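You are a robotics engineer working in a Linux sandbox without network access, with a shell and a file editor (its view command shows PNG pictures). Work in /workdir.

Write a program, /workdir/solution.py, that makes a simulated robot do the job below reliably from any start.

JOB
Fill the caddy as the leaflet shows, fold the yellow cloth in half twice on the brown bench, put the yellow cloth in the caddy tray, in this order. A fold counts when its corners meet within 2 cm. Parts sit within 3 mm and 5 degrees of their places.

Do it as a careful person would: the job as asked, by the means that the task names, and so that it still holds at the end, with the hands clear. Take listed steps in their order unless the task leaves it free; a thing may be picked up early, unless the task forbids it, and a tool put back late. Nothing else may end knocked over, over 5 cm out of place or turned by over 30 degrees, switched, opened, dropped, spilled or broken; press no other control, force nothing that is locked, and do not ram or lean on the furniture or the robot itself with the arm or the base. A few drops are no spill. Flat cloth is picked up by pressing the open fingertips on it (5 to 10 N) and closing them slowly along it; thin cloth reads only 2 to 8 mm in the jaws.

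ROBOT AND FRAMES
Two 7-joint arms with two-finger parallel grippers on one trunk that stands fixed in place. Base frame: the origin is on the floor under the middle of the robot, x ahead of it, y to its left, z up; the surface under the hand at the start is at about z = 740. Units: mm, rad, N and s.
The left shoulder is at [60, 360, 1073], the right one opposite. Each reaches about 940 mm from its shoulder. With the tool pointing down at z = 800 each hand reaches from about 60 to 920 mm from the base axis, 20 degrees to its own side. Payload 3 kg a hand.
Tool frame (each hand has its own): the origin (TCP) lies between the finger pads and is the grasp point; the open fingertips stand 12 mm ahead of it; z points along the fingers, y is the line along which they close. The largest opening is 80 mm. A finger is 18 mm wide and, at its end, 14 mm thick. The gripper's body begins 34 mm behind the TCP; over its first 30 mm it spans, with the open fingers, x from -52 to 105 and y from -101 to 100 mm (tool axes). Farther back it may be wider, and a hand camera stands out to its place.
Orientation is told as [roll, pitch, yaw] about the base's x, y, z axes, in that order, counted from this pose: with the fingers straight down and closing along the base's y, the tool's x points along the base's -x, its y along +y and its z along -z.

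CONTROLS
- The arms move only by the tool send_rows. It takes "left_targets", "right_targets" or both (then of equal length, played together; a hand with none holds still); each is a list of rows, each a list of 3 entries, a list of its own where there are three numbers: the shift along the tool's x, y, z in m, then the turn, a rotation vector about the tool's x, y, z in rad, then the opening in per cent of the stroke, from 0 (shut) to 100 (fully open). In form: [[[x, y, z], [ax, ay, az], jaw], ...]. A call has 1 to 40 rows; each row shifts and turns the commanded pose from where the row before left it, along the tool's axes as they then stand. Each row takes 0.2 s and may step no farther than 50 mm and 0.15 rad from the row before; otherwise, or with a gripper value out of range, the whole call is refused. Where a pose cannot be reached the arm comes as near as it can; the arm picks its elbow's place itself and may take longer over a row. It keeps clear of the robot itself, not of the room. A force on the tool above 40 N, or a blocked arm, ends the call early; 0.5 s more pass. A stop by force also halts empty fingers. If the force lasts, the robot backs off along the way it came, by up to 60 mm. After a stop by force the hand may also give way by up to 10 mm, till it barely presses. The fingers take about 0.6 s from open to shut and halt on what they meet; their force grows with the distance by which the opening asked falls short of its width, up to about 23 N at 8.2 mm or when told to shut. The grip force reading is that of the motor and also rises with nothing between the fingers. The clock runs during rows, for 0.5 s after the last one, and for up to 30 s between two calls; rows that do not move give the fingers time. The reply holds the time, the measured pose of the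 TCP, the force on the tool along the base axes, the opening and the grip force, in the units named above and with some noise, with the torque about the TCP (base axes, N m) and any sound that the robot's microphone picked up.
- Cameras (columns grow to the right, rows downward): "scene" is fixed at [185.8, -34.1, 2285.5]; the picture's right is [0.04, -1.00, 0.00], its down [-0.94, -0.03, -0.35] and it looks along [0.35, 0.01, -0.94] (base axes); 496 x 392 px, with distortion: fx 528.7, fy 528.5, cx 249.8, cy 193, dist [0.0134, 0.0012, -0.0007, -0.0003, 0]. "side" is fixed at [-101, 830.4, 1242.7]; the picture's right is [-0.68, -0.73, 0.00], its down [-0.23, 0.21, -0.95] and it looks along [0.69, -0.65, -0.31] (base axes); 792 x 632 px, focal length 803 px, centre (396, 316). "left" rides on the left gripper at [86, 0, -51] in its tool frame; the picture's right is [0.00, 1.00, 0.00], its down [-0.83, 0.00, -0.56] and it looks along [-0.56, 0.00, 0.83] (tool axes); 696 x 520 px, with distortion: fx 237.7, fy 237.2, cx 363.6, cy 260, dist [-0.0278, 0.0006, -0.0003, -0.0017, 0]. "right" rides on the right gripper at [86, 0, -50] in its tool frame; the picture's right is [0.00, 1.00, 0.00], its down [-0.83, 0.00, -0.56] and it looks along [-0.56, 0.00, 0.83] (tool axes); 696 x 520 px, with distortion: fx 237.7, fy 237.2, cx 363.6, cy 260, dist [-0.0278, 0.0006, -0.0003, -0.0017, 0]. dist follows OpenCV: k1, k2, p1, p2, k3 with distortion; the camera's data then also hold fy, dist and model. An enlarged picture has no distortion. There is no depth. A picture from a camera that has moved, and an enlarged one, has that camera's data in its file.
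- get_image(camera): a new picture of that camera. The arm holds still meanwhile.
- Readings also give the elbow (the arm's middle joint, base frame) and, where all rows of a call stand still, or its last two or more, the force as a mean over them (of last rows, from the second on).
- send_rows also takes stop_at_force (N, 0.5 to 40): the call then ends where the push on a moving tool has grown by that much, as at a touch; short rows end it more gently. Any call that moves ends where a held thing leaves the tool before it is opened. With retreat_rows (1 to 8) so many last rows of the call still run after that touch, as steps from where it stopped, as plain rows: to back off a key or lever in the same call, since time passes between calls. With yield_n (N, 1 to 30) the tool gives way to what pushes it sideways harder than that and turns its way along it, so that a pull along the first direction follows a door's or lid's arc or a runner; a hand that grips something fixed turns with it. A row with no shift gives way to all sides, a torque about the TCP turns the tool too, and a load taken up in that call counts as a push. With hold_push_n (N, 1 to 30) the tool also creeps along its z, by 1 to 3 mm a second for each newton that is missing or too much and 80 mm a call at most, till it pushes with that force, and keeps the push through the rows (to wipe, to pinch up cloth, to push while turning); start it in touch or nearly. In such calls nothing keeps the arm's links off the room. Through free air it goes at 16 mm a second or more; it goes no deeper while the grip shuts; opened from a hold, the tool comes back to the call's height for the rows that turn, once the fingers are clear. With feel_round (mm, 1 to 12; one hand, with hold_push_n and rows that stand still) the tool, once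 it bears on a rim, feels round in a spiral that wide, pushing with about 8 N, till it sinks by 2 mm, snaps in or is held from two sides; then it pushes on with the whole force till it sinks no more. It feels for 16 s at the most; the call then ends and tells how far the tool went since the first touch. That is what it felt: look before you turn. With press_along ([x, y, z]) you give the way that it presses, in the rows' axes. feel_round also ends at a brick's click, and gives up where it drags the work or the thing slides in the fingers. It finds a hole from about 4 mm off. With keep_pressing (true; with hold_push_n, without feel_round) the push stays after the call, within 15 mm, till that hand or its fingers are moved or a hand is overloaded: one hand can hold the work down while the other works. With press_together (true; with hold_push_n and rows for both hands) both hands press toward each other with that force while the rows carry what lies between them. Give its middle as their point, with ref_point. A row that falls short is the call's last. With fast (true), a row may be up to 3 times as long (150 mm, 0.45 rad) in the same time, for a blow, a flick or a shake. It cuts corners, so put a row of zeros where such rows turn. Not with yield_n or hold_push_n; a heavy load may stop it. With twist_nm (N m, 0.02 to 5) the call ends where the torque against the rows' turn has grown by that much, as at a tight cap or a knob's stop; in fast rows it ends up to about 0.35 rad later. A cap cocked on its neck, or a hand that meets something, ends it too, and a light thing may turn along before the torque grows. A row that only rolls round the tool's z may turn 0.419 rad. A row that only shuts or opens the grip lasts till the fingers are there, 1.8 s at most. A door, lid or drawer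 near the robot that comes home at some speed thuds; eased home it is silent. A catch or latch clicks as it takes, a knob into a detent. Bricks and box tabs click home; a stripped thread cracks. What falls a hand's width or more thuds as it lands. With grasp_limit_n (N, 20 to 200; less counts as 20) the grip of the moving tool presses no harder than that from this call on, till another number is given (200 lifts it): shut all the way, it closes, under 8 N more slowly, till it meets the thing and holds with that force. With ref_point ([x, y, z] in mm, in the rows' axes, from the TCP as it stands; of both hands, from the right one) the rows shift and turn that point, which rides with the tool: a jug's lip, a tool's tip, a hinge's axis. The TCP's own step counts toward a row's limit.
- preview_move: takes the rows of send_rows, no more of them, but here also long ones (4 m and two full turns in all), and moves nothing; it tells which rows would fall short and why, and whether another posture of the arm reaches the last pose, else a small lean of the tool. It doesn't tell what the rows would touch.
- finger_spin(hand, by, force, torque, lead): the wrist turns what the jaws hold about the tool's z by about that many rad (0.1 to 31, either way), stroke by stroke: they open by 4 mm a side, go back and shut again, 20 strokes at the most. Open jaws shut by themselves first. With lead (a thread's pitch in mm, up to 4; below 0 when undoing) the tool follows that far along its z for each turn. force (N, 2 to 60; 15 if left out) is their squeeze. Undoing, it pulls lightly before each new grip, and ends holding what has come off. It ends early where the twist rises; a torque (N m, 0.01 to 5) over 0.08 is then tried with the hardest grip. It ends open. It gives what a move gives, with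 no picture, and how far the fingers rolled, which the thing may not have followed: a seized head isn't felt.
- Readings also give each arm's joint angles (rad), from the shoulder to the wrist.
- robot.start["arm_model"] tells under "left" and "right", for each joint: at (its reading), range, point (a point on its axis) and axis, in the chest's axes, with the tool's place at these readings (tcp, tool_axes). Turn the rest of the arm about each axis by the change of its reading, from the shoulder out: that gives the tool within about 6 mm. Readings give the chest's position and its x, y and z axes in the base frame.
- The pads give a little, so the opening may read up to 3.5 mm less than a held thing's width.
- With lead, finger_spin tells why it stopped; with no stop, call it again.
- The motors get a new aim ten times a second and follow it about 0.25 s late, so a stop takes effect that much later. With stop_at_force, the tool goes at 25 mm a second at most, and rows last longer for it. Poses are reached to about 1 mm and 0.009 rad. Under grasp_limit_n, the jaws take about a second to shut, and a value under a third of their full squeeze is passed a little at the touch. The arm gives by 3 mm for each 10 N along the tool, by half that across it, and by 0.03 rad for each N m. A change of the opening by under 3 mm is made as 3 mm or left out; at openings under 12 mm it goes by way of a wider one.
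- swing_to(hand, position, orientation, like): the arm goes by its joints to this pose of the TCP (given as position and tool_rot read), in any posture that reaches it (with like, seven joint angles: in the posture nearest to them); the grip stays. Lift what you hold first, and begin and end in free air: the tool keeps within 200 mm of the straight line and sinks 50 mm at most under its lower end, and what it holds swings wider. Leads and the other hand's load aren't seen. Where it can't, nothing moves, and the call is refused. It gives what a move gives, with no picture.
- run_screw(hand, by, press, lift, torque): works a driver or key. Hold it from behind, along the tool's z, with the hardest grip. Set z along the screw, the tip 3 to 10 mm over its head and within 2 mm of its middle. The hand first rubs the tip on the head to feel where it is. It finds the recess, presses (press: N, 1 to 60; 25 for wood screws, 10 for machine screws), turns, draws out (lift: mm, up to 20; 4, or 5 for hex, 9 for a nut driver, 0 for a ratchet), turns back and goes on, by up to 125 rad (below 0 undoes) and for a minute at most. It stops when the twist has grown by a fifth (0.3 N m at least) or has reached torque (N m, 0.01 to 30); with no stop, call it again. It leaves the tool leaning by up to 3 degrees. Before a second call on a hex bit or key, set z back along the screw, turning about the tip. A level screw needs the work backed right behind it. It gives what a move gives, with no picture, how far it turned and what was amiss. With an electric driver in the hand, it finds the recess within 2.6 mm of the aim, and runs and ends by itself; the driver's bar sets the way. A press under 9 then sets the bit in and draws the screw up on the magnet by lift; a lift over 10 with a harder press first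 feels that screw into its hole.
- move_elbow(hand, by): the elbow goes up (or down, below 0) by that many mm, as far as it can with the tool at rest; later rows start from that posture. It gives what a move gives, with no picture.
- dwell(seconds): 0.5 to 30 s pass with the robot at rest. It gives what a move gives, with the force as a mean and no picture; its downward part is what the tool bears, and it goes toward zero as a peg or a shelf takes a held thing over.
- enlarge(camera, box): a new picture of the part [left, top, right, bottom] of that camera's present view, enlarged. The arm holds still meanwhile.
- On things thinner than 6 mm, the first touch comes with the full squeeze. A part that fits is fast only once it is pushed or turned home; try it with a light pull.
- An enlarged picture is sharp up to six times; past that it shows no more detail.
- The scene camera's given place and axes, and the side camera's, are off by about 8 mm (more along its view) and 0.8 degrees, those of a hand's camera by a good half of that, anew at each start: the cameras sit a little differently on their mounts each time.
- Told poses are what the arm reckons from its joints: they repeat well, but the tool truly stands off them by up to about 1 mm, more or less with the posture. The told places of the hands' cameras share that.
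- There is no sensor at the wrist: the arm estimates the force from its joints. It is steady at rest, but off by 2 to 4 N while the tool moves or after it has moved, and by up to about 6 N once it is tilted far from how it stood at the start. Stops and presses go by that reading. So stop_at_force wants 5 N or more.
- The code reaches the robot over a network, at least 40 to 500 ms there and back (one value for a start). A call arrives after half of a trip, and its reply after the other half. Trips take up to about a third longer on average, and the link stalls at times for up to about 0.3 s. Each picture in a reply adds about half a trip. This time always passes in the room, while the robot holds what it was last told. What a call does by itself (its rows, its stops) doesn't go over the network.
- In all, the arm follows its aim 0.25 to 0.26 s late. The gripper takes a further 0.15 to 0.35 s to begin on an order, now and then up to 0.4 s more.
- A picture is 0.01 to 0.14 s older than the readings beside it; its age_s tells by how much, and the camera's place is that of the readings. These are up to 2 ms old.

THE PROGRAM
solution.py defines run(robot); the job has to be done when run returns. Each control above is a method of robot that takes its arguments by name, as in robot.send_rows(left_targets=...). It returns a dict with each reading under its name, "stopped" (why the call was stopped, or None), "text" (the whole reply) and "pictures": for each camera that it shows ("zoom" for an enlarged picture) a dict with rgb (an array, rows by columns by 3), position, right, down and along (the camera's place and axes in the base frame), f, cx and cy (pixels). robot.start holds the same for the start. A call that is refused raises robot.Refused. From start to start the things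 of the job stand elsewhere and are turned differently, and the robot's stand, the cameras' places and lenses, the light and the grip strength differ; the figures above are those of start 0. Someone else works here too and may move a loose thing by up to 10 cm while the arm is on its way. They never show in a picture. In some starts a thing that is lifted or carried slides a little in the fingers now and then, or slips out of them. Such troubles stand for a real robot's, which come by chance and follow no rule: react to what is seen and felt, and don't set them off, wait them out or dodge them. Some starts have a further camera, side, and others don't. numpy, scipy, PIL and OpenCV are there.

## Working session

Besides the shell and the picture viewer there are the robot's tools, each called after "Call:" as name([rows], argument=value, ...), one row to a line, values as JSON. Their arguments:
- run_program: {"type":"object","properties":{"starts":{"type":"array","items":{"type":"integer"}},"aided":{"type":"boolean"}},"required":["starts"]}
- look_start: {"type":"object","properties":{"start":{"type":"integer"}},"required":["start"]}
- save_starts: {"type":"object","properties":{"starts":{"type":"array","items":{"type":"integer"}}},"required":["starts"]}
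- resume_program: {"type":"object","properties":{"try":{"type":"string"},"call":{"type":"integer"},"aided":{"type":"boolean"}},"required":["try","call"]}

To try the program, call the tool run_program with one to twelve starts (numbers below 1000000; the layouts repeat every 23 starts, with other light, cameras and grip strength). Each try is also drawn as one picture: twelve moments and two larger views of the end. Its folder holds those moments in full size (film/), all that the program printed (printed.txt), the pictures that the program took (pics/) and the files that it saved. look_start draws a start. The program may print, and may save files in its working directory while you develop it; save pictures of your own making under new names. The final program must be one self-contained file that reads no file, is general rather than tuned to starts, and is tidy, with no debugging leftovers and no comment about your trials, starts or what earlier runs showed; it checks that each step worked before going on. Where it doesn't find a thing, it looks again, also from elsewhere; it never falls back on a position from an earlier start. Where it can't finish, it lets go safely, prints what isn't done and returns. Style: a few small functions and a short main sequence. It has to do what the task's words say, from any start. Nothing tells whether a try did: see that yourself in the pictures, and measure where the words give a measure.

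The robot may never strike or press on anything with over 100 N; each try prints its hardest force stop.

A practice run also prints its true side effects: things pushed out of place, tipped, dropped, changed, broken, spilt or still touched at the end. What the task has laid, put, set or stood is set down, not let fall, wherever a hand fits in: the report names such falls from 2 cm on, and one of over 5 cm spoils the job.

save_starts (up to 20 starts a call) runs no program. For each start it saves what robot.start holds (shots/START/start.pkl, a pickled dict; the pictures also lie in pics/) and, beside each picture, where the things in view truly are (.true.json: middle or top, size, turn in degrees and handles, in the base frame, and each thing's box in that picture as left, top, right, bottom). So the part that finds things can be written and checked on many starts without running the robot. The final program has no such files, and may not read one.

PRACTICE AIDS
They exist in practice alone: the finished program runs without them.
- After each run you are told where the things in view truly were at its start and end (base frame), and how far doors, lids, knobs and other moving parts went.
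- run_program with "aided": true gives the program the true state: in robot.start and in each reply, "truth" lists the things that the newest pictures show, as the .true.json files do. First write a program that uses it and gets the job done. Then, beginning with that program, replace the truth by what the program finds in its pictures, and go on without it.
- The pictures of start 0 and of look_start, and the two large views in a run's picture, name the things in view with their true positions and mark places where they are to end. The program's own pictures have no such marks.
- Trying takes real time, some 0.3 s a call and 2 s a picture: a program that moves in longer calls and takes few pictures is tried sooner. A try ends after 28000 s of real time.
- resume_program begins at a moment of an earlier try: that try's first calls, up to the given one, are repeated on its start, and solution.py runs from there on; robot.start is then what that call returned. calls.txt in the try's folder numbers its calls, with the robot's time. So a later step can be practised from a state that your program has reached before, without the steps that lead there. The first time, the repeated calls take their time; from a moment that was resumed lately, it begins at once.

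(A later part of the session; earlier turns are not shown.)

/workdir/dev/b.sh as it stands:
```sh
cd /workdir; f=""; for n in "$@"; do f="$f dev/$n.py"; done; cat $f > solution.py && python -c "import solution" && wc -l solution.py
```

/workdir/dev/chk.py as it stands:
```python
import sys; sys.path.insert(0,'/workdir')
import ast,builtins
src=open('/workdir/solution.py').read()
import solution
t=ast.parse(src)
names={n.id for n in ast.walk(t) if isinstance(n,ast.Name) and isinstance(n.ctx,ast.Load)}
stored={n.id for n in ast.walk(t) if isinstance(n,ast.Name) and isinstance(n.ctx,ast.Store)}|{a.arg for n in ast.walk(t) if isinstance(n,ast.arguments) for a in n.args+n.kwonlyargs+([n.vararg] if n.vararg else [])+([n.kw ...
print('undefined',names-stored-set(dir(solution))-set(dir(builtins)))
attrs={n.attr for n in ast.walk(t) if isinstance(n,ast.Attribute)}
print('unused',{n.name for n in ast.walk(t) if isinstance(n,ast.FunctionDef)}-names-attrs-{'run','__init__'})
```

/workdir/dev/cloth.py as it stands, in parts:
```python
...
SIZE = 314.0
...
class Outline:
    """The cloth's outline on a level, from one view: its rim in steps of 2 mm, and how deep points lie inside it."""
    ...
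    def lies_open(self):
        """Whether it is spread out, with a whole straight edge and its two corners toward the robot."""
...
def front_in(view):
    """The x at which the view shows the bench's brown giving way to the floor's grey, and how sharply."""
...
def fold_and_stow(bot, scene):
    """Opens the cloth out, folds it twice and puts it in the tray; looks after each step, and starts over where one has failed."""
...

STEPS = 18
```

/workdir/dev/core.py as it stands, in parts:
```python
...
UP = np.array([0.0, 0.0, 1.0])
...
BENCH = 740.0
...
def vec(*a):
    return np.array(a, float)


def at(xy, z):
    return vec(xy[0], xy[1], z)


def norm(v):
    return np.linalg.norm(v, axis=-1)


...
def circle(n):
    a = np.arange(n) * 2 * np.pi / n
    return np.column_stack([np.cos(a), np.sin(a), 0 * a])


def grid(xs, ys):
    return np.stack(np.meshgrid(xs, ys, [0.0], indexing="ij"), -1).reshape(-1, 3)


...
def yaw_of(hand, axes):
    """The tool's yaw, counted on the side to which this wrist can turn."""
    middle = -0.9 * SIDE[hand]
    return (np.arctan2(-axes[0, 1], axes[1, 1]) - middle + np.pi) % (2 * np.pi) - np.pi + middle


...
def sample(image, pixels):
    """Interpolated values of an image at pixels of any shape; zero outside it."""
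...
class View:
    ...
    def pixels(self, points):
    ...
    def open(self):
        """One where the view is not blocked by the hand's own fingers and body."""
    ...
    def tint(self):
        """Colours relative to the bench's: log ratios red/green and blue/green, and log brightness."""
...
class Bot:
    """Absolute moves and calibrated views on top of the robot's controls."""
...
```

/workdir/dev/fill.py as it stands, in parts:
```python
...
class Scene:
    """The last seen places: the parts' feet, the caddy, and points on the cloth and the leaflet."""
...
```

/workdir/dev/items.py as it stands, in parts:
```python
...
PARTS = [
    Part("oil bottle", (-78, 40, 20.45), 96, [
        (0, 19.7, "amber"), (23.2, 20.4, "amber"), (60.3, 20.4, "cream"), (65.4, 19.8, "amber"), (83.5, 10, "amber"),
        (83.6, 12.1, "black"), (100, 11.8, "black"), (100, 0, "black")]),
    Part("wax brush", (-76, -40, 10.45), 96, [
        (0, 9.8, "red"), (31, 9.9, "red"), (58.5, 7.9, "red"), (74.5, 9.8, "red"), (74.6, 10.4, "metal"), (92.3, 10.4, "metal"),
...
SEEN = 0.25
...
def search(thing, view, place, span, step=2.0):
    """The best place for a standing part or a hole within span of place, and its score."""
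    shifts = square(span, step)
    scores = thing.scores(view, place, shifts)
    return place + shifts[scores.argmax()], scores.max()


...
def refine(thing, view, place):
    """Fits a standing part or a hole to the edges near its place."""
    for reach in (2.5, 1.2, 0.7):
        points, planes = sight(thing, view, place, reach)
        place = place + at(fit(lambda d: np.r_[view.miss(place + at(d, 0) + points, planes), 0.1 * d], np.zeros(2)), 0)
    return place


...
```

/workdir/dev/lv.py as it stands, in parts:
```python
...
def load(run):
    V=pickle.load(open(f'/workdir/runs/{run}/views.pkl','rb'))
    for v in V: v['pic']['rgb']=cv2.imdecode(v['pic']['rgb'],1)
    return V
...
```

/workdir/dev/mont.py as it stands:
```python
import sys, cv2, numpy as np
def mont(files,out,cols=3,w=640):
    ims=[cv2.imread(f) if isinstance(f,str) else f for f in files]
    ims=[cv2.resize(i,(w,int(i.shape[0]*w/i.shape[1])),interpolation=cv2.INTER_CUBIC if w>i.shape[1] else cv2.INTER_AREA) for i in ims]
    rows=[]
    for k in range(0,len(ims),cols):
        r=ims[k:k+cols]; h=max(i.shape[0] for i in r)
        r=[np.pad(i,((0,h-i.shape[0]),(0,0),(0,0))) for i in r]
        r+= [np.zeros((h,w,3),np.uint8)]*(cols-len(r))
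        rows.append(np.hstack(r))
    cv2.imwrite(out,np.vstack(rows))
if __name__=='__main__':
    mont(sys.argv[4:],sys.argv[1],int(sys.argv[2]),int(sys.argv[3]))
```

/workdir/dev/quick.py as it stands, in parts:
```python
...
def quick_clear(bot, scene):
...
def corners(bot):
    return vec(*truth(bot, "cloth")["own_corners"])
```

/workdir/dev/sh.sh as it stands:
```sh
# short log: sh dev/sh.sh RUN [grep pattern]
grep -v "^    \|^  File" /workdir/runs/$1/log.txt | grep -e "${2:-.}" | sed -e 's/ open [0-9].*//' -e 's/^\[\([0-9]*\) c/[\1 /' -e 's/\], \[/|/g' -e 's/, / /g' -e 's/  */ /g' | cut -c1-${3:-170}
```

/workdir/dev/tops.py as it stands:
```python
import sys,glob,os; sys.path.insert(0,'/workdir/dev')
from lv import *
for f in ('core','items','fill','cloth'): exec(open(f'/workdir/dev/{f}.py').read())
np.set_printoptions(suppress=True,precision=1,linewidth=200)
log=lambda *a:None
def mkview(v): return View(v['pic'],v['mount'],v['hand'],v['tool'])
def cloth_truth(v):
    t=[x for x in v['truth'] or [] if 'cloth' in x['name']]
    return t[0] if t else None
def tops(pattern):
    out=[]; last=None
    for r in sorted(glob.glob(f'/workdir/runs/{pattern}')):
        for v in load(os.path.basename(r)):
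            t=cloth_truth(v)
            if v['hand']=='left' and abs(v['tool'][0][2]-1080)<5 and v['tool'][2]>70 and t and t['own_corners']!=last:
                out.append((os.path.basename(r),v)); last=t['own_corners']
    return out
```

```bash
cd /workdir/dev; cat lv.py; cat > t9.py <<'E'
import tops
from tops import *
OUT=[]
tops.log=lambda *a: OUT.append(a)
np.set_printoptions(precision=2,linewidth=250)
for r in sorted(glob.glob('/workdir/runs/060_*')):
    V=load(os.path.basename(r))
    for v in V:
        view=mkview(v)
        if v['hand']=='left' and 500<view.eye[0]<720 and view.eye[2]>900 and abs(yaw_of('left',v['tool'][1])+1.57)<0.5 and 'dist' in v['pic']:
            xs=np.arange(504,536,2.0)
            px=view.pixels(grid(xs,view.eye[1]+np.arange(-200,60,4)).reshape(len(xs),-1,3)+BENCH*UP)
            print(r[-7:],v['call'],view.eye.round(),front_in(view))
            print('  ',np.median(sample(view.tint[...,0]-view.tint[...,1],px),1))
            print('  ',np.median(sample(view.tint[...,2],px),1))
            break
E
python t9.py
```

```text
import pickle,sys,cv2,numpy as np
sys.path.insert(0,'/workdir/dev')
from mont import mont
def load(run):
    V=pickle.load(open(f'/workdir/runs/{run}/views.pkl','rb'))
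    for v in V: v['pic']['rgb']=cv2.imdecode(v['pic']['rgb'],1)
    return V
if __name__=='__main__':
    ims=[]
    for a in sys.argv[3:]:
        run,cs=a.split(':'); V={v['call']:v for v in load(run)}
        for c in (cs.split(',') if cs!='all' else V):
            im=V[int(c)]['pic']['rgb'][...,::-1].copy(); cv2.putText(im,f"{run.split('_')[1]} c{c}",(5,22),0,.8,(0,0,255),2); ims.append(im)
    mont(ims,'/workdir/dev/m.png',int(sys.argv[1]),int(sys.argv[2]))
start24 14 [ 708.  481. 1024.] (np.float64(663.4), np.float32(0.0005218508))
   [-0.3  -0.29 -0.28 -0.18 -0.08 -0.03 -0.02 -0.02 -0.01 -0.01 -0.01 -0.01 -0.01 -0.01 -0.01 -0.  ]
   [-0.22 -0.22 -0.2  -0.19 -0.03  0.    0.    0.    0.   -0.    0.    0.   -0.    0.   -0.   -0.01]
start25 14 [ 595.  340. 1026.] (np.float64(512.0), np.float32(0.01965115))
   [-0.25 -0.25 -0.24 -0.23 -0.14 -0.05 -0.03 -0.03 -0.03 -0.03 -0.03 -0.03 -0.03 -0.03 -0.03 -0.02]
   [-0.02 -0.01 -0.01 -0.   -0.01  0.02  0.03  0.02  0.02  0.02  0.01  0.    0.   -0.   -0.01 -0.02]
start26 14 [ 600.  225. 1025.] (np.float64(522.3), np.float32(0.019921059))
   [-0.27 -0.27 -0.26 -0.26 -0.26 -0.26 -0.27 -0.27 -0.25 -0.16 -0.08 -0.05 -0.05 -0.05 -0.04 -0.04]
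   [-0.05 -0.05 -0.05 -0.05 -0.07 -0.05 -0.04 -0.04 -0.04 -0.04  0.02  0.03  0.03  0.03  0.03  0.02]
start28 14 [ 676.  260. 1025.] (np.float64(514.5), np.float32(0.020716868))
   [-0.3  -0.27 -0.26 -0.26 -0.25 -0.17 -0.08 -0.04 -0.04 -0.04 -0.04 -0.04 -0.04 -0.03 -0.04 -0.03]
   [-0.09 -0.08 -0.04 -0.03 -0.05 -0.01  0.    0.04  0.04  0.04  0.04  0.04  0.04  0.04  0.04  0.04]
start30 14 [ 697.  336. 1025.] (np.float64(518.2), np.float32(0.015636403))
   [-0.33 -0.32 -0.34 -0.32 -0.34 -0.33 -0.24 -0.14 -0.04 -0.02 -0.02 -0.02 -0.02 -0.02 -0.02 -0.02]
   [-0.1  -0.09 -0.12 -0.1  -0.08 -0.08 -0.07 -0.06  0.    0.    0.    0.    0.01  0.01  0.    0.  ]
start32 14 [ 636.  390. 1026.] (np.float64(518.0), np.float32(0.019102303))
   [-0.26 -0.26 -0.26 -0.26 -0.26 -0.26 -0.24 -0.14 -0.07 -0.05 -0.04 -0.04 -0.04 -0.04 -0.04 -0.04]
   [0.   0.   0.   0.   0.   0.   0.   0.   0.04 0.06 0.06 0.05 0.06 0.05 0.05 0.05]
start33 14 [ 596.  416. 1024.] (np.float64(524.9), np.float32(0.020048622))
   [-0.25 -0.26 -0.25 -0.26 -0.26 -0.25 -0.26 -0.26 -0.26 -0.25 -0.19 -0.09 -0.05 -0.04 -0.04 -0.04]
   [-0.07 -0.07 -0.05 -0.06 -0.06 -0.06 -0.06 -0.07 -0.08 -0.08 -0.08  0.    0.03  0.03  0.02  0.01]
start34 14 [ 695.  558. 1025.] (np.float64(521.6), np.float32(0.020152891))
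   [-0.25 -0.25 -0.25 -0.25 -0.25 -0.25 -0.25 -0.25 -0.21 -0.1  -0.04 -0.02 -0.02 -0.02 -0.02 -0.02]
   [-0.35 -0.34 -0.32 -0.33 -0.31 -0.31 -0.3  -0.3  -0.29 -0.18 -0.04 -0.02 -0.02 -0.01 -0.01 -0.01]
start36 14 [ 672.  584. 1026.] (np.float64(517.6), np.float32(0.020799527))
   [-0.25 -0.25 -0.25 -0.25 -0.26 -0.26 -0.24 -0.13 -0.04 -0.03 -0.04 -0.04 -0.04 -0.04 -0.04 -0.04]
   [-0.28 -0.24 -0.22 -0.19 -0.14 -0.1  -0.09 -0.09 -0.1  -0.1  -0.1  -0.1  -0.09 -0.08 -0.06 -0.06]
start41 14 [ 695.   78. 1025.] (np.float64(512.9), np.float32(0.017431509))
   [-0.24 -0.24 -0.24 -0.24 -0.2  -0.1  -0.05 -0.04 -0.04 -0.05 -0.04 -0.04 -0.04 -0.04 -0.03 -0.04]
   [0.   0.   0.   0.   0.   0.05 0.1  0.11 0.1  0.11 0.1  0.1  0.1  0.1  0.1  0.1 ]
start42 14 [ 702.  428. 1025.] (np.float64(519.5), np.float32(0.02604135))
   [-0.35 -0.34 -0.34 -0.33 -0.31 -0.34 -0.31 -0.25 -0.12 -0.06 -0.02 -0.03 -0.03 -0.03 -0.03 -0.03]
   [-0.24 -0.21 -0.23 -0.25 -0.24 -0.22 -0.21 -0.21 -0.13  0.01  0.02  0.02  0.02  0.03  0.02  0.03]
start44 14 [ 578.  474. 1025.] (np.float64(514.9), np.float32(0.021430675))
   [-0.26 -0.26 -0.26 -0.26 -0.26 -0.21 -0.09 -0.04 -0.03 -0.03 -0.03 -0.03 -0.03 -0.03 -0.03 -0.03]
   [-0.1  -0.1  -0.1  -0.11 -0.1  -0.1  -0.12 -0.09 -0.1  -0.1  -0.11 -0.11 -0.12 -0.13 -0.14 -0.16]
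```

```bash
cd /workdir/dev; cat > t10.py <<'E'
from tops import *
for r in sorted(glob.glob('/workdir/runs/060_*')):
    V=load(os.path.basename(r))
    got={}
    for v in V:
        for t in v['truth'] or []:
            if ('bench' in t['name'] or 'caddy' in t['name']) and t['name'] not in got: got[t['name']]=t
    print(r[-7:],{k:{a:b for a,b in t.items() if a not in('name','box')} for k,t in got.items()})
E
python t10.py | cut -c1-600
```

```text
start24 {'brown bench': {'top': [871.0, 150.0, 740.0], 'size': [1340.0, 696.0], 'yaw': -90.0}, 'caddy tray': {'top': [790.0, -170.0, 748.0], 'size': [232.0, 202.0], 'yaw': -90.0}, 'plywood caddy': {'centre': [730.0, -170.0, 762.0], 'size': [250.0, 340.0, 45.0], 'yaw': -90.0, 'tilt': 0, 'foot_top_z': [740.0, 785.0]}}
start25 {'brown bench': {'top': [871.0, -50.0, 740.0], 'size': [1340.0, 696.0], 'yaw': -90.0}, 'caddy tray': {'top': [790.0, -370.0, 748.0], 'size': [232.0, 202.0], 'yaw': -90.0}, 'plywood caddy': {'centre': [730.0, -370.0, 762.0], 'size': [250.0, 340.0, 45.0], 'yaw': -90.0, 'tilt': 0, 'foot_top_z': [740.0, 785.0]}}
start26 {'brown bench': {'top': [871.0, -150.0, 740.0], 'size': [1340.0, 696.0], 'yaw': -90.0}, 'caddy tray': {'top': [790.0, -470.0, 748.0], 'size': [232.0, 202.0], 'yaw': -90.0}, 'plywood caddy': {'centre': [730.0, -470.0, 762.0], 'size': [250.0, 340.0, 45.0], 'yaw': -90.0, 'tilt': 0, 'foot_top_z': [740.0, 785.0]}}
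start28 {'brown bench': {'top': [871.0, -150.0, 740.0], 'size': [1340.0, 696.0], 'yaw': -90.0}, 'caddy tray': {'top': [790.0, -470.0, 748.0], 'size': [232.0, 202.0], 'yaw': -90.0}, 'plywood caddy': {'centre': [730.0, -470.0, 762.0], 'size': [250.0, 340.0, 45.0], 'yaw': -90.0, 'tilt': 0, 'foot_top_z': [740.0, 785.0]}}
start30 {'brown bench': {'top': [871.0, -150.0, 740.0], 'size': [1340.0, 696.0], 'yaw': -90.0}, 'caddy tray': {'top': [790.0, -470.0, 748.0], 'size': [232.0, 202.0], 'yaw': -90.0}, 'plywood caddy': {'centre': [730.0, -470.0, 762.0], 'size': [250.0, 340.0, 45.0], 'yaw': -90.0, 'tilt': 0, 'foot_top_z': [740.0, 785.0]}}
start32 {'brown bench': {'top': [871.0, -50.0, 740.0], 'size': [1340.0, 696.0], 'yaw': -90.0}, 'caddy tray': {'top': [790.0, -370.0, 748.0], 'size': [232.0, 202.0], 'yaw': -90.0}, 'plywood caddy': {'centre': [730.0, -370.0, 762.0], 'size': [250.0, 340.0, 45.0], 'yaw': -90.0, 'tilt': 0, 'foot_top_z': [740.0, 785.0]}}
start33 {'brown bench': {'top': [871.0, 50.0, 740.0], 'size': [1340.0, 696.0], 'yaw': -90.0}, 'caddy tray': {'top': [790.0, -270.0, 748.0], 'size': [232.0, 202.0], 'yaw': -90.0}, 'plywood caddy': {'centre': [730.0, -270.0, 762.0], 'size': [250.0, 340.0, 45.0], 'yaw': -90.0, 'tilt': 0, 'foot_top_z': [740.0, 785.0]}}
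start34 {'brown bench': {'top': [871.0, 50.0, 740.0], 'size': [1340.0, 696.0], 'yaw': -90.0}, 'caddy tray': {'top': [790.0, -270.0, 748.0], 'size': [232.0, 202.0], 'yaw': -90.0}, 'plywood caddy': {'centre': [730.0, -270.0, 762.0], 'size': [250.0, 340.0, 45.0], 'yaw': -90.0, 'tilt': 0, 'foot_top_z': [740.0, 785.0]}}
start36 {'brown bench': {'top': [871.0, 150.0, 740.0], 'size': [1340.0, 696.0], 'yaw': -90.0}, 'caddy tray': {'top': [790.0, -170.0, 748.0], 'size': [232.0, 202.0], 'yaw': -90.0}, 'plywood caddy': {'centre': [730.0, -170.0, 762.0], 'size': [250.0, 340.0, 45.0], 'yaw': -90.0, 'tilt': 0, 'foot_top_z': [740.0, 785.0]}}
start41 {'brown bench': {'top': [871.0, -350.0, 740.0], 'size': [1340.0, 696.0], 'yaw': -90.0}, 'caddy tray': {'top': [790.0, -670.0, 748.0], 'size': [232.0, 202.0], 'yaw': -90.0}, 'plywood caddy': {'centre': [730.0, -670.0, 762.0], 'size': [250.0, 340.0, 45.0], 'yaw': -90.0, 'tilt': 0, 'foot_top_z': [740.0, 785.0]}}
start42 {'brown bench': {'top': [871.0, 0.0, 740.0], 'size': [1340.0, 696.0], 'yaw': -90.0}, 'caddy tray': {'top': [790.0, -320.0, 748.0], 'size': [232.0, 202.0], 'yaw': -90.0}, 'plywood caddy': {'centre': [730.0, -320.0, 762.0], 'size': [250.0, 340.0, 45.0], 'yaw': -90.0, 'tilt': 0, 'foot_top_z': [740.0, 785.0]}}
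start44 {'brown bench': {'top': [871.0, 50.0, 740.0], 'size': [1340.0, 696.0], 'yaw': -90.0}, 'caddy tray': {'top': [790.0, -270.0, 748.0], 'size': [232.0, 202.0], 'yaw': -90.0}, 'plywood caddy': {'centre': [730.0, -270.0, 762.0], 'size': [250.0, 340.0, 45.0], 'yaw': -90.0, 'tilt': 0, 'foot_top_z': [740.0, 785.0]}}
```

```bash
cd /workdir/dev; cat > t10.py <<'E'
from tops import *
ims=[]
for r in ('060_start25','060_start33','060_start41','060_start24'):
    V=load(r); v=[v for v in V if v['call']==14 and v['hand']=='left'][0]; view=mkview(v)
    print(r, v['mount'].round(3)*[1,1,1,1000,1000,1000], v['tool'][0], v['pic'].get('age_s'))
    im=view.rgb[...,::-1].copy()
    for p in view.pixels(grid([523.],np.arange(-400,700,12))+BENCH*UP): cv2.circle(im,tuple(int(round(a)) for a in p),1,(0,0,255),-1)
    ims.append(im)
mont(ims,'m.png',2,1400)
E
python t10.py; cat mont.py
```

```text
060_start25 [0. 0. 0. 0. 0. 0.] [633.1 263.6 975.6] 0.044
060_start33 [0. 0. 0. 0. 0. 0.] [636.1 339.8 973.9] 0.04
060_start41 [0. 0. 0. 0. 0. 0.] [735.9   0.6 974.4] 0.046
060_start24 [0. 0. 0. 0. 0. 0.] [747.7 404.7 974.4] 0.105
import sys, cv2, numpy as np
def mont(files,out,cols=3,w=640):
    ims=[cv2.imread(f) if isinstance(f,str) else f for f in files]
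    ims=[cv2.resize(i,(w,int(i.shape[0]*w/i.shape[1])),interpolation=cv2.INTER_CUBIC if w>i.shape[1] else cv2.INTER_AREA) for i in ims]
    rows=[]
    for k in range(0,len(ims),cols):
        r=ims[k:k+cols]; h=max(i.shape[0] for i in r)
        r=[np.pad(i,((0,h-i.shape[0]),(0,0),(0,0))) for i in r]
        r+= [np.zeros((h,w,3),np.uint8)]*(cols-len(r))
        rows.append(np.hstack(r))
    cv2.imwrite(out,np.vstack(rows))
if __name__=='__main__':
    mont(sys.argv[4:],sys.argv[1],int(sys.argv[2]),int(sys.argv[3]))
```

View /workdir/dev/m.png

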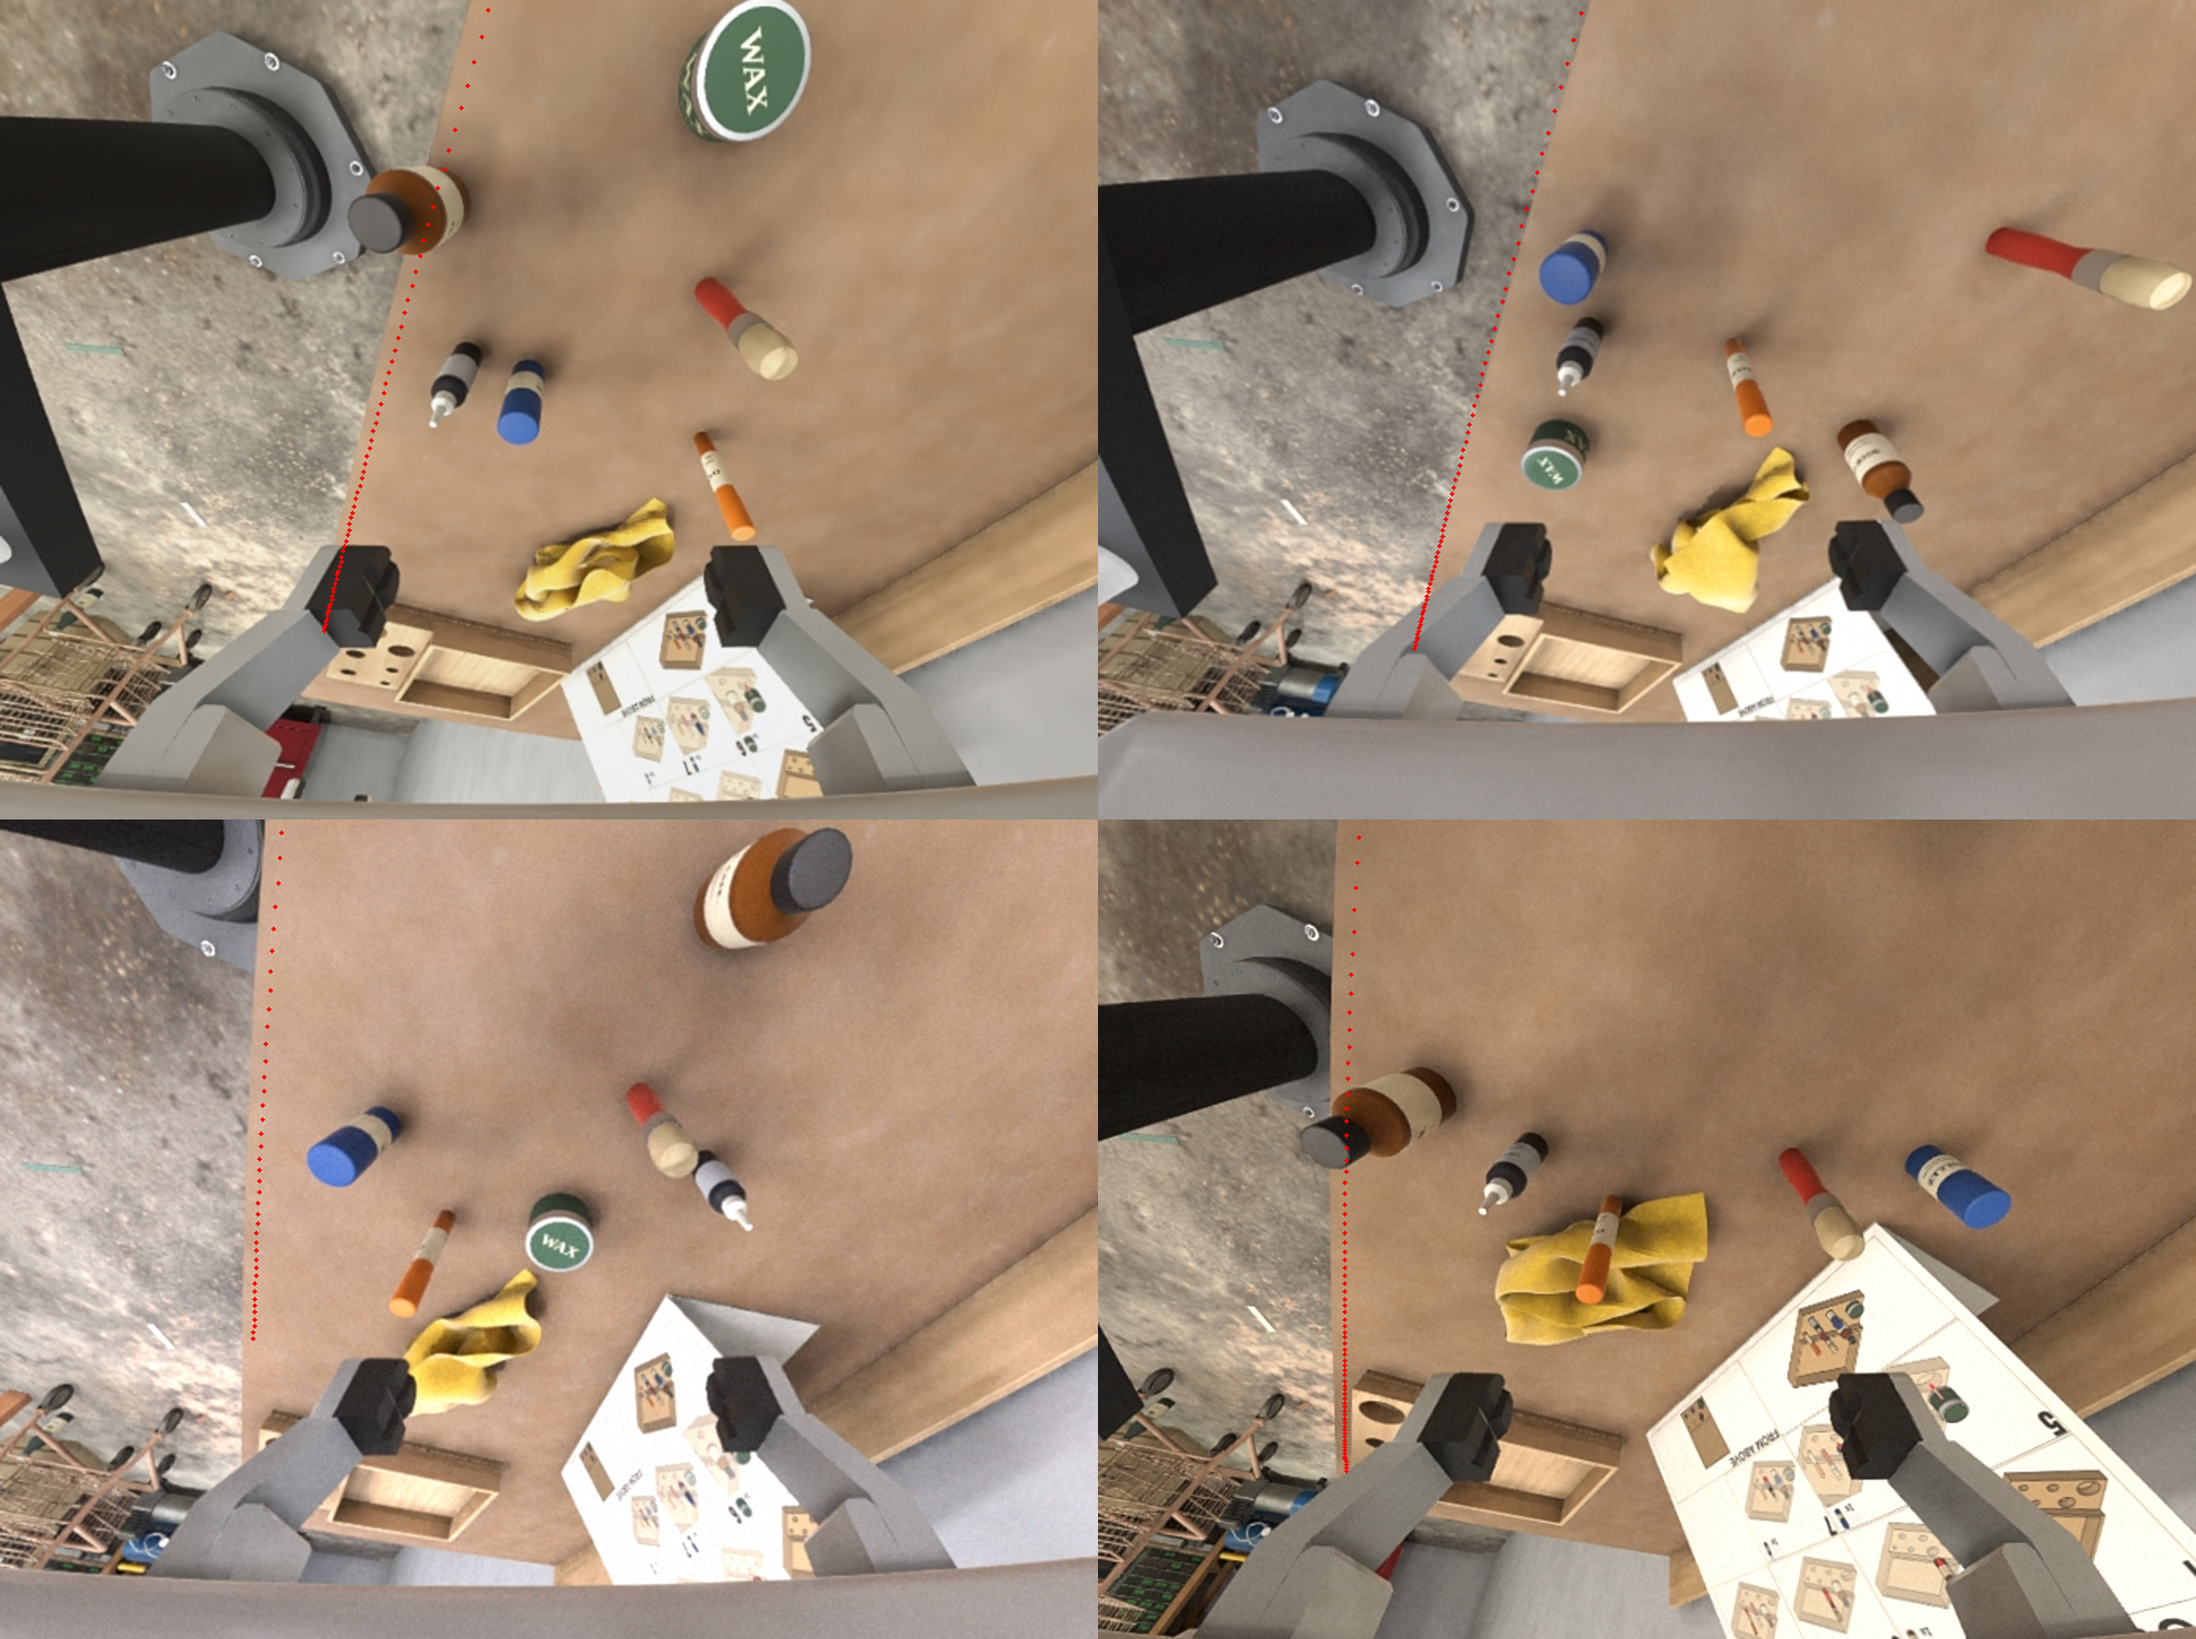

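```bash
cd /workdir/dev; cat > t9.py <<'E'
import tops
from tops import *
OUT=[]
tops.log=lambda *a: OUT.append(a)
for r in sorted(glob.glob('/workdir/runs/060_*')):
    V=load(os.path.basename(r)); res=[]; op=[]
    for v in V:
        v['mount']=V[-1]['mounts'][v['hand']]
        view=mkview(v)
        if v['hand']=='left' and 545<view.eye[0]<700 and view.eye[2]>900 and abs(yaw_of('left',v['tool'][1])+1.57)<0.5 and 'dist' in v['pic']:
            x,s=front_in(view); res.append(f"c{v['call']} {x:.1f}/{s:.3f}")
    lines=[l for l in open(r+'/log.txt') if ' SEEN ' in l]; W={v['call']:v for v in V}
    for l in lines:
        v=W[int(l.split()[1][1:-1])]; view=mkview(v); o=Outline(view,vec(700,view.eye[1],0))
        if o.area>0.66*SIZE**2:
            ok=o.lies_open(); C=np.array(cloth_truth(v)['own_corners'],float); good=max(norm(C[:,:2]-c[:2]).min() for c in o.corners()[:2])<10
            if ok or good: op.append(f"c{v['call']}:{'ok' if ok and good else ('FALSE' if ok else 'miss')+str(OUT[-1][1:])}")
    print(r[-7:],res[:3],' '.join(op).replace('np.float64','').replace('array','').replace('np.',''))
E
python t9.py
```

```text
start24 ['c78 515.4/0.015', 'c94 516.4/0.016', 'c139 516.8/0.023'] c76:ok c92:ok
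start25 ['c14 512.0/0.020'] Traceback (most recent call last):
  File "/workdir/dev/t9.py", line 17, in <module>
    if ok or good: op.append(f"c{v['call']}:{'ok' if ok and good else ('FALSE' if ok else 'miss')+str(OUT[-1][1:])}")
                                                                                                      ~~~^^^^
IndexError: list index out of range
```

```bash
cd /workdir/dev; cat > t10.py <<'E'
from tops import *
for r in sorted(glob.glob('/workdir/runs/060_*')):
    V=load(os.path.basename(r)); M=V[-1]['mounts']
    v=[v for v in V if v['call']==14 and v['hand']=='left'][0]; v['mount']=M['left']; view=mkview(v)
    errs=[]
    for p in PARTS:
        t=[t for t in v['truth'] if t['name'].endswith(p.name.split()[-1])]
        if t:
            true=at(t[0]['centre'],BENCH); f,s=search(p,view,true,16)
            if s>0.3: errs.append((refine(p,view,f)-true)[0])
    # the edge in all calibrated views
    es=[]
    for v in V[:40]:
        v['mount']=M[v['hand']]; view=mkview(v)
        if 540<view.eye[0]<720 and view.eye[2]>900 and 'dist' in v['pic'] and view.eye[1]>-100:
            x,s=front_in(view)
            if s>0.008: es.append(f"{v['hand'][0]}{x:.0f}")
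    print(r[-7:],(M['left']*[1,1,1,1e3,1e3,1e3]).round(1),np.round(errs,1),' '.join(es))
E
python t10.py
```

```text
start24 [-1.5 -1.7  5.7 -2.2 10.5 -8.5] [-3.  -0.2 -0.3  0.  -1.4] l517 l518 l518 l515 l518 l516 l518 l517 l519 l516 l518 l517 l518 l516
start25 [0. 0. 0. 0. 0. 0.] [-7.6 -2.1 -2.  -4.2 -5.2 -6.5] l516 l517 l512
start26 [ -2.    3.7 -11.   -8.1   8.5  -1.6] [-0.7  0.1 -0.3 -1.4 -1.3 -0.9] l518 l518 l519 l519 l519 l518 l518 l519 l519 l519 l519 l513 l518 l519 l519 l519
start28 [ 1.4 -0.5  0.9 -1.5  5.3  0.3] [1.3 0.6 0.  0.7 0.1] l518 l518 l518 l519 l518 l518 l518 l519 l518 l519 l518 l519 l519 l519
start30 [-0.5 -1.3  0.5 -2.1  0.6  9.6] [ 0.6  2.1  0.9  1.8 -0.6  0. ] l519 l519 l519 l520 l520 l520 l520 l510 l518 l520 l519 l520 l520 l520 l520 l520 l512 l519
start32 [0. 0. 0. 0. 0. 0.] [ 1.2  2.6  2.2 -1.5  0.4] l516 l518
start33 [-4.9  0.8 -7.  -2.3  2.7  7.7] [ 2.4  1.8 -0.1 -0.9 -1.  -0.5] l518 l518 l519 l520 l518 l519
start34 [0. 0. 0. 0. 0. 0.] [1.2 2.6 4.5 2.9 2.  3.4] l521 l522
start36 [ 0.8  4.1  3.5  7.2  1.1 -7.5] [ 2.3  2.8  1.  -1.5  0.7  0.5] l519 l519 l519 l519 l519 l520 l519 l520 l519 l514 l519 l519 l520 l519 l519
start41 [ 1.7 -0.8 -2.6  1.1 15.3 -0.5] [-0.8  0.3 -1.2 -0.7 -1.5  0.8] l518 l518 l518 l518 l518 l519 l518 l519 l518 l518 l518 l519 l518 l518 l518 l514 l518
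start42 [0. 0. 0. 0. 0. 0.] [-1.6 -1.8 -1.4 -2.4 -0.9 -1.6] l518 l520
start44 [ 4.2 -1.7  5.7 -1.5  0.3  1.5] [1.4 5.7 1.1 1.5 4.7 0.5] l520 l521 l521 l520 l520 l520 l520 l520 l520 l520 l520 l520 l520
```

```bash
cd /workdir/dev; sed -i 's/^tops.log=/sys.modules["tops"].log=/' t9.py; python t9.py | cut -c1-700
```

```text
start24 ['c78 515.4/0.015', 'c94 516.4/0.016', 'c139 516.8/0.023'] c76:ok c92:ok
start25 ['c14 512.0/0.020'] 
start26 ['c14 519.1/0.020', 'c78 519.4/0.021', 'c126 517.8/0.017'] c108:miss(309, ([1. , 0.9]), False_, 0.69) c124:ok c206:ok
start28 ['c14 518.3/0.021', 'c173 518.6/0.019', 'c189 519.3/0.021'] c171:miss(270, ([0.3, 0.7]), True_, 0.67) c252:ok c268:ok
start30 ['c14 519.4/0.016', 'c98 520.3/0.023', 'c114 518.5/0.015'] c96:ok c112:ok c189:ok c274:ok c290:ok
start32 ['c14 518.0/0.019'] 
start33 ['c14 519.0/0.020', 'c82 520.0/0.024', 'c130 517.8/0.010'] c112:ok c128:ok
start34 ['c14 521.6/0.020'] 
start36 ['c14 519.3/0.022', 'c153 520.3/0.021', 'c185 519.5/0.020'] c183:ok
start41 ['c14 518.4/0.017', 'c77 518.6/0.017', 'c89 518.7/0.016'] c157:ok c173:ok c257:ok
start42 [] 
start44 ['c14 521.0/0.022', 'c195 520.2/0.019', 'c211 521.4/0.027'] c209:miss(312, ([1. , 0.7]), False_, 0.79) c225:ok
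```

```bash
cd /workdir; cat > dev/c17.py <<'E'


_open_out = open_out
T0 = []


def open_out(*a):
    if time.time() - T0[0] > 1650:
        raise Exception("out of time")
    return _open_out(*a)


def run(robot):
    T0.append(time.time())
    bot = Bot(robot)
    scene = Scene()
    quick_clear(bot, scene)
    fold_and_stow(bot, scene)
E
sed -i 's/^STEPS = 18/STEPS = 30/' dev/cloth.py; sh dev/b.sh core items fill cloth quick c17 dbg; python dev/chk.py
```

```text
1663 solution.py
undefined set()
unused {'on_level', 'fill_caddy', 'nearest'}
```

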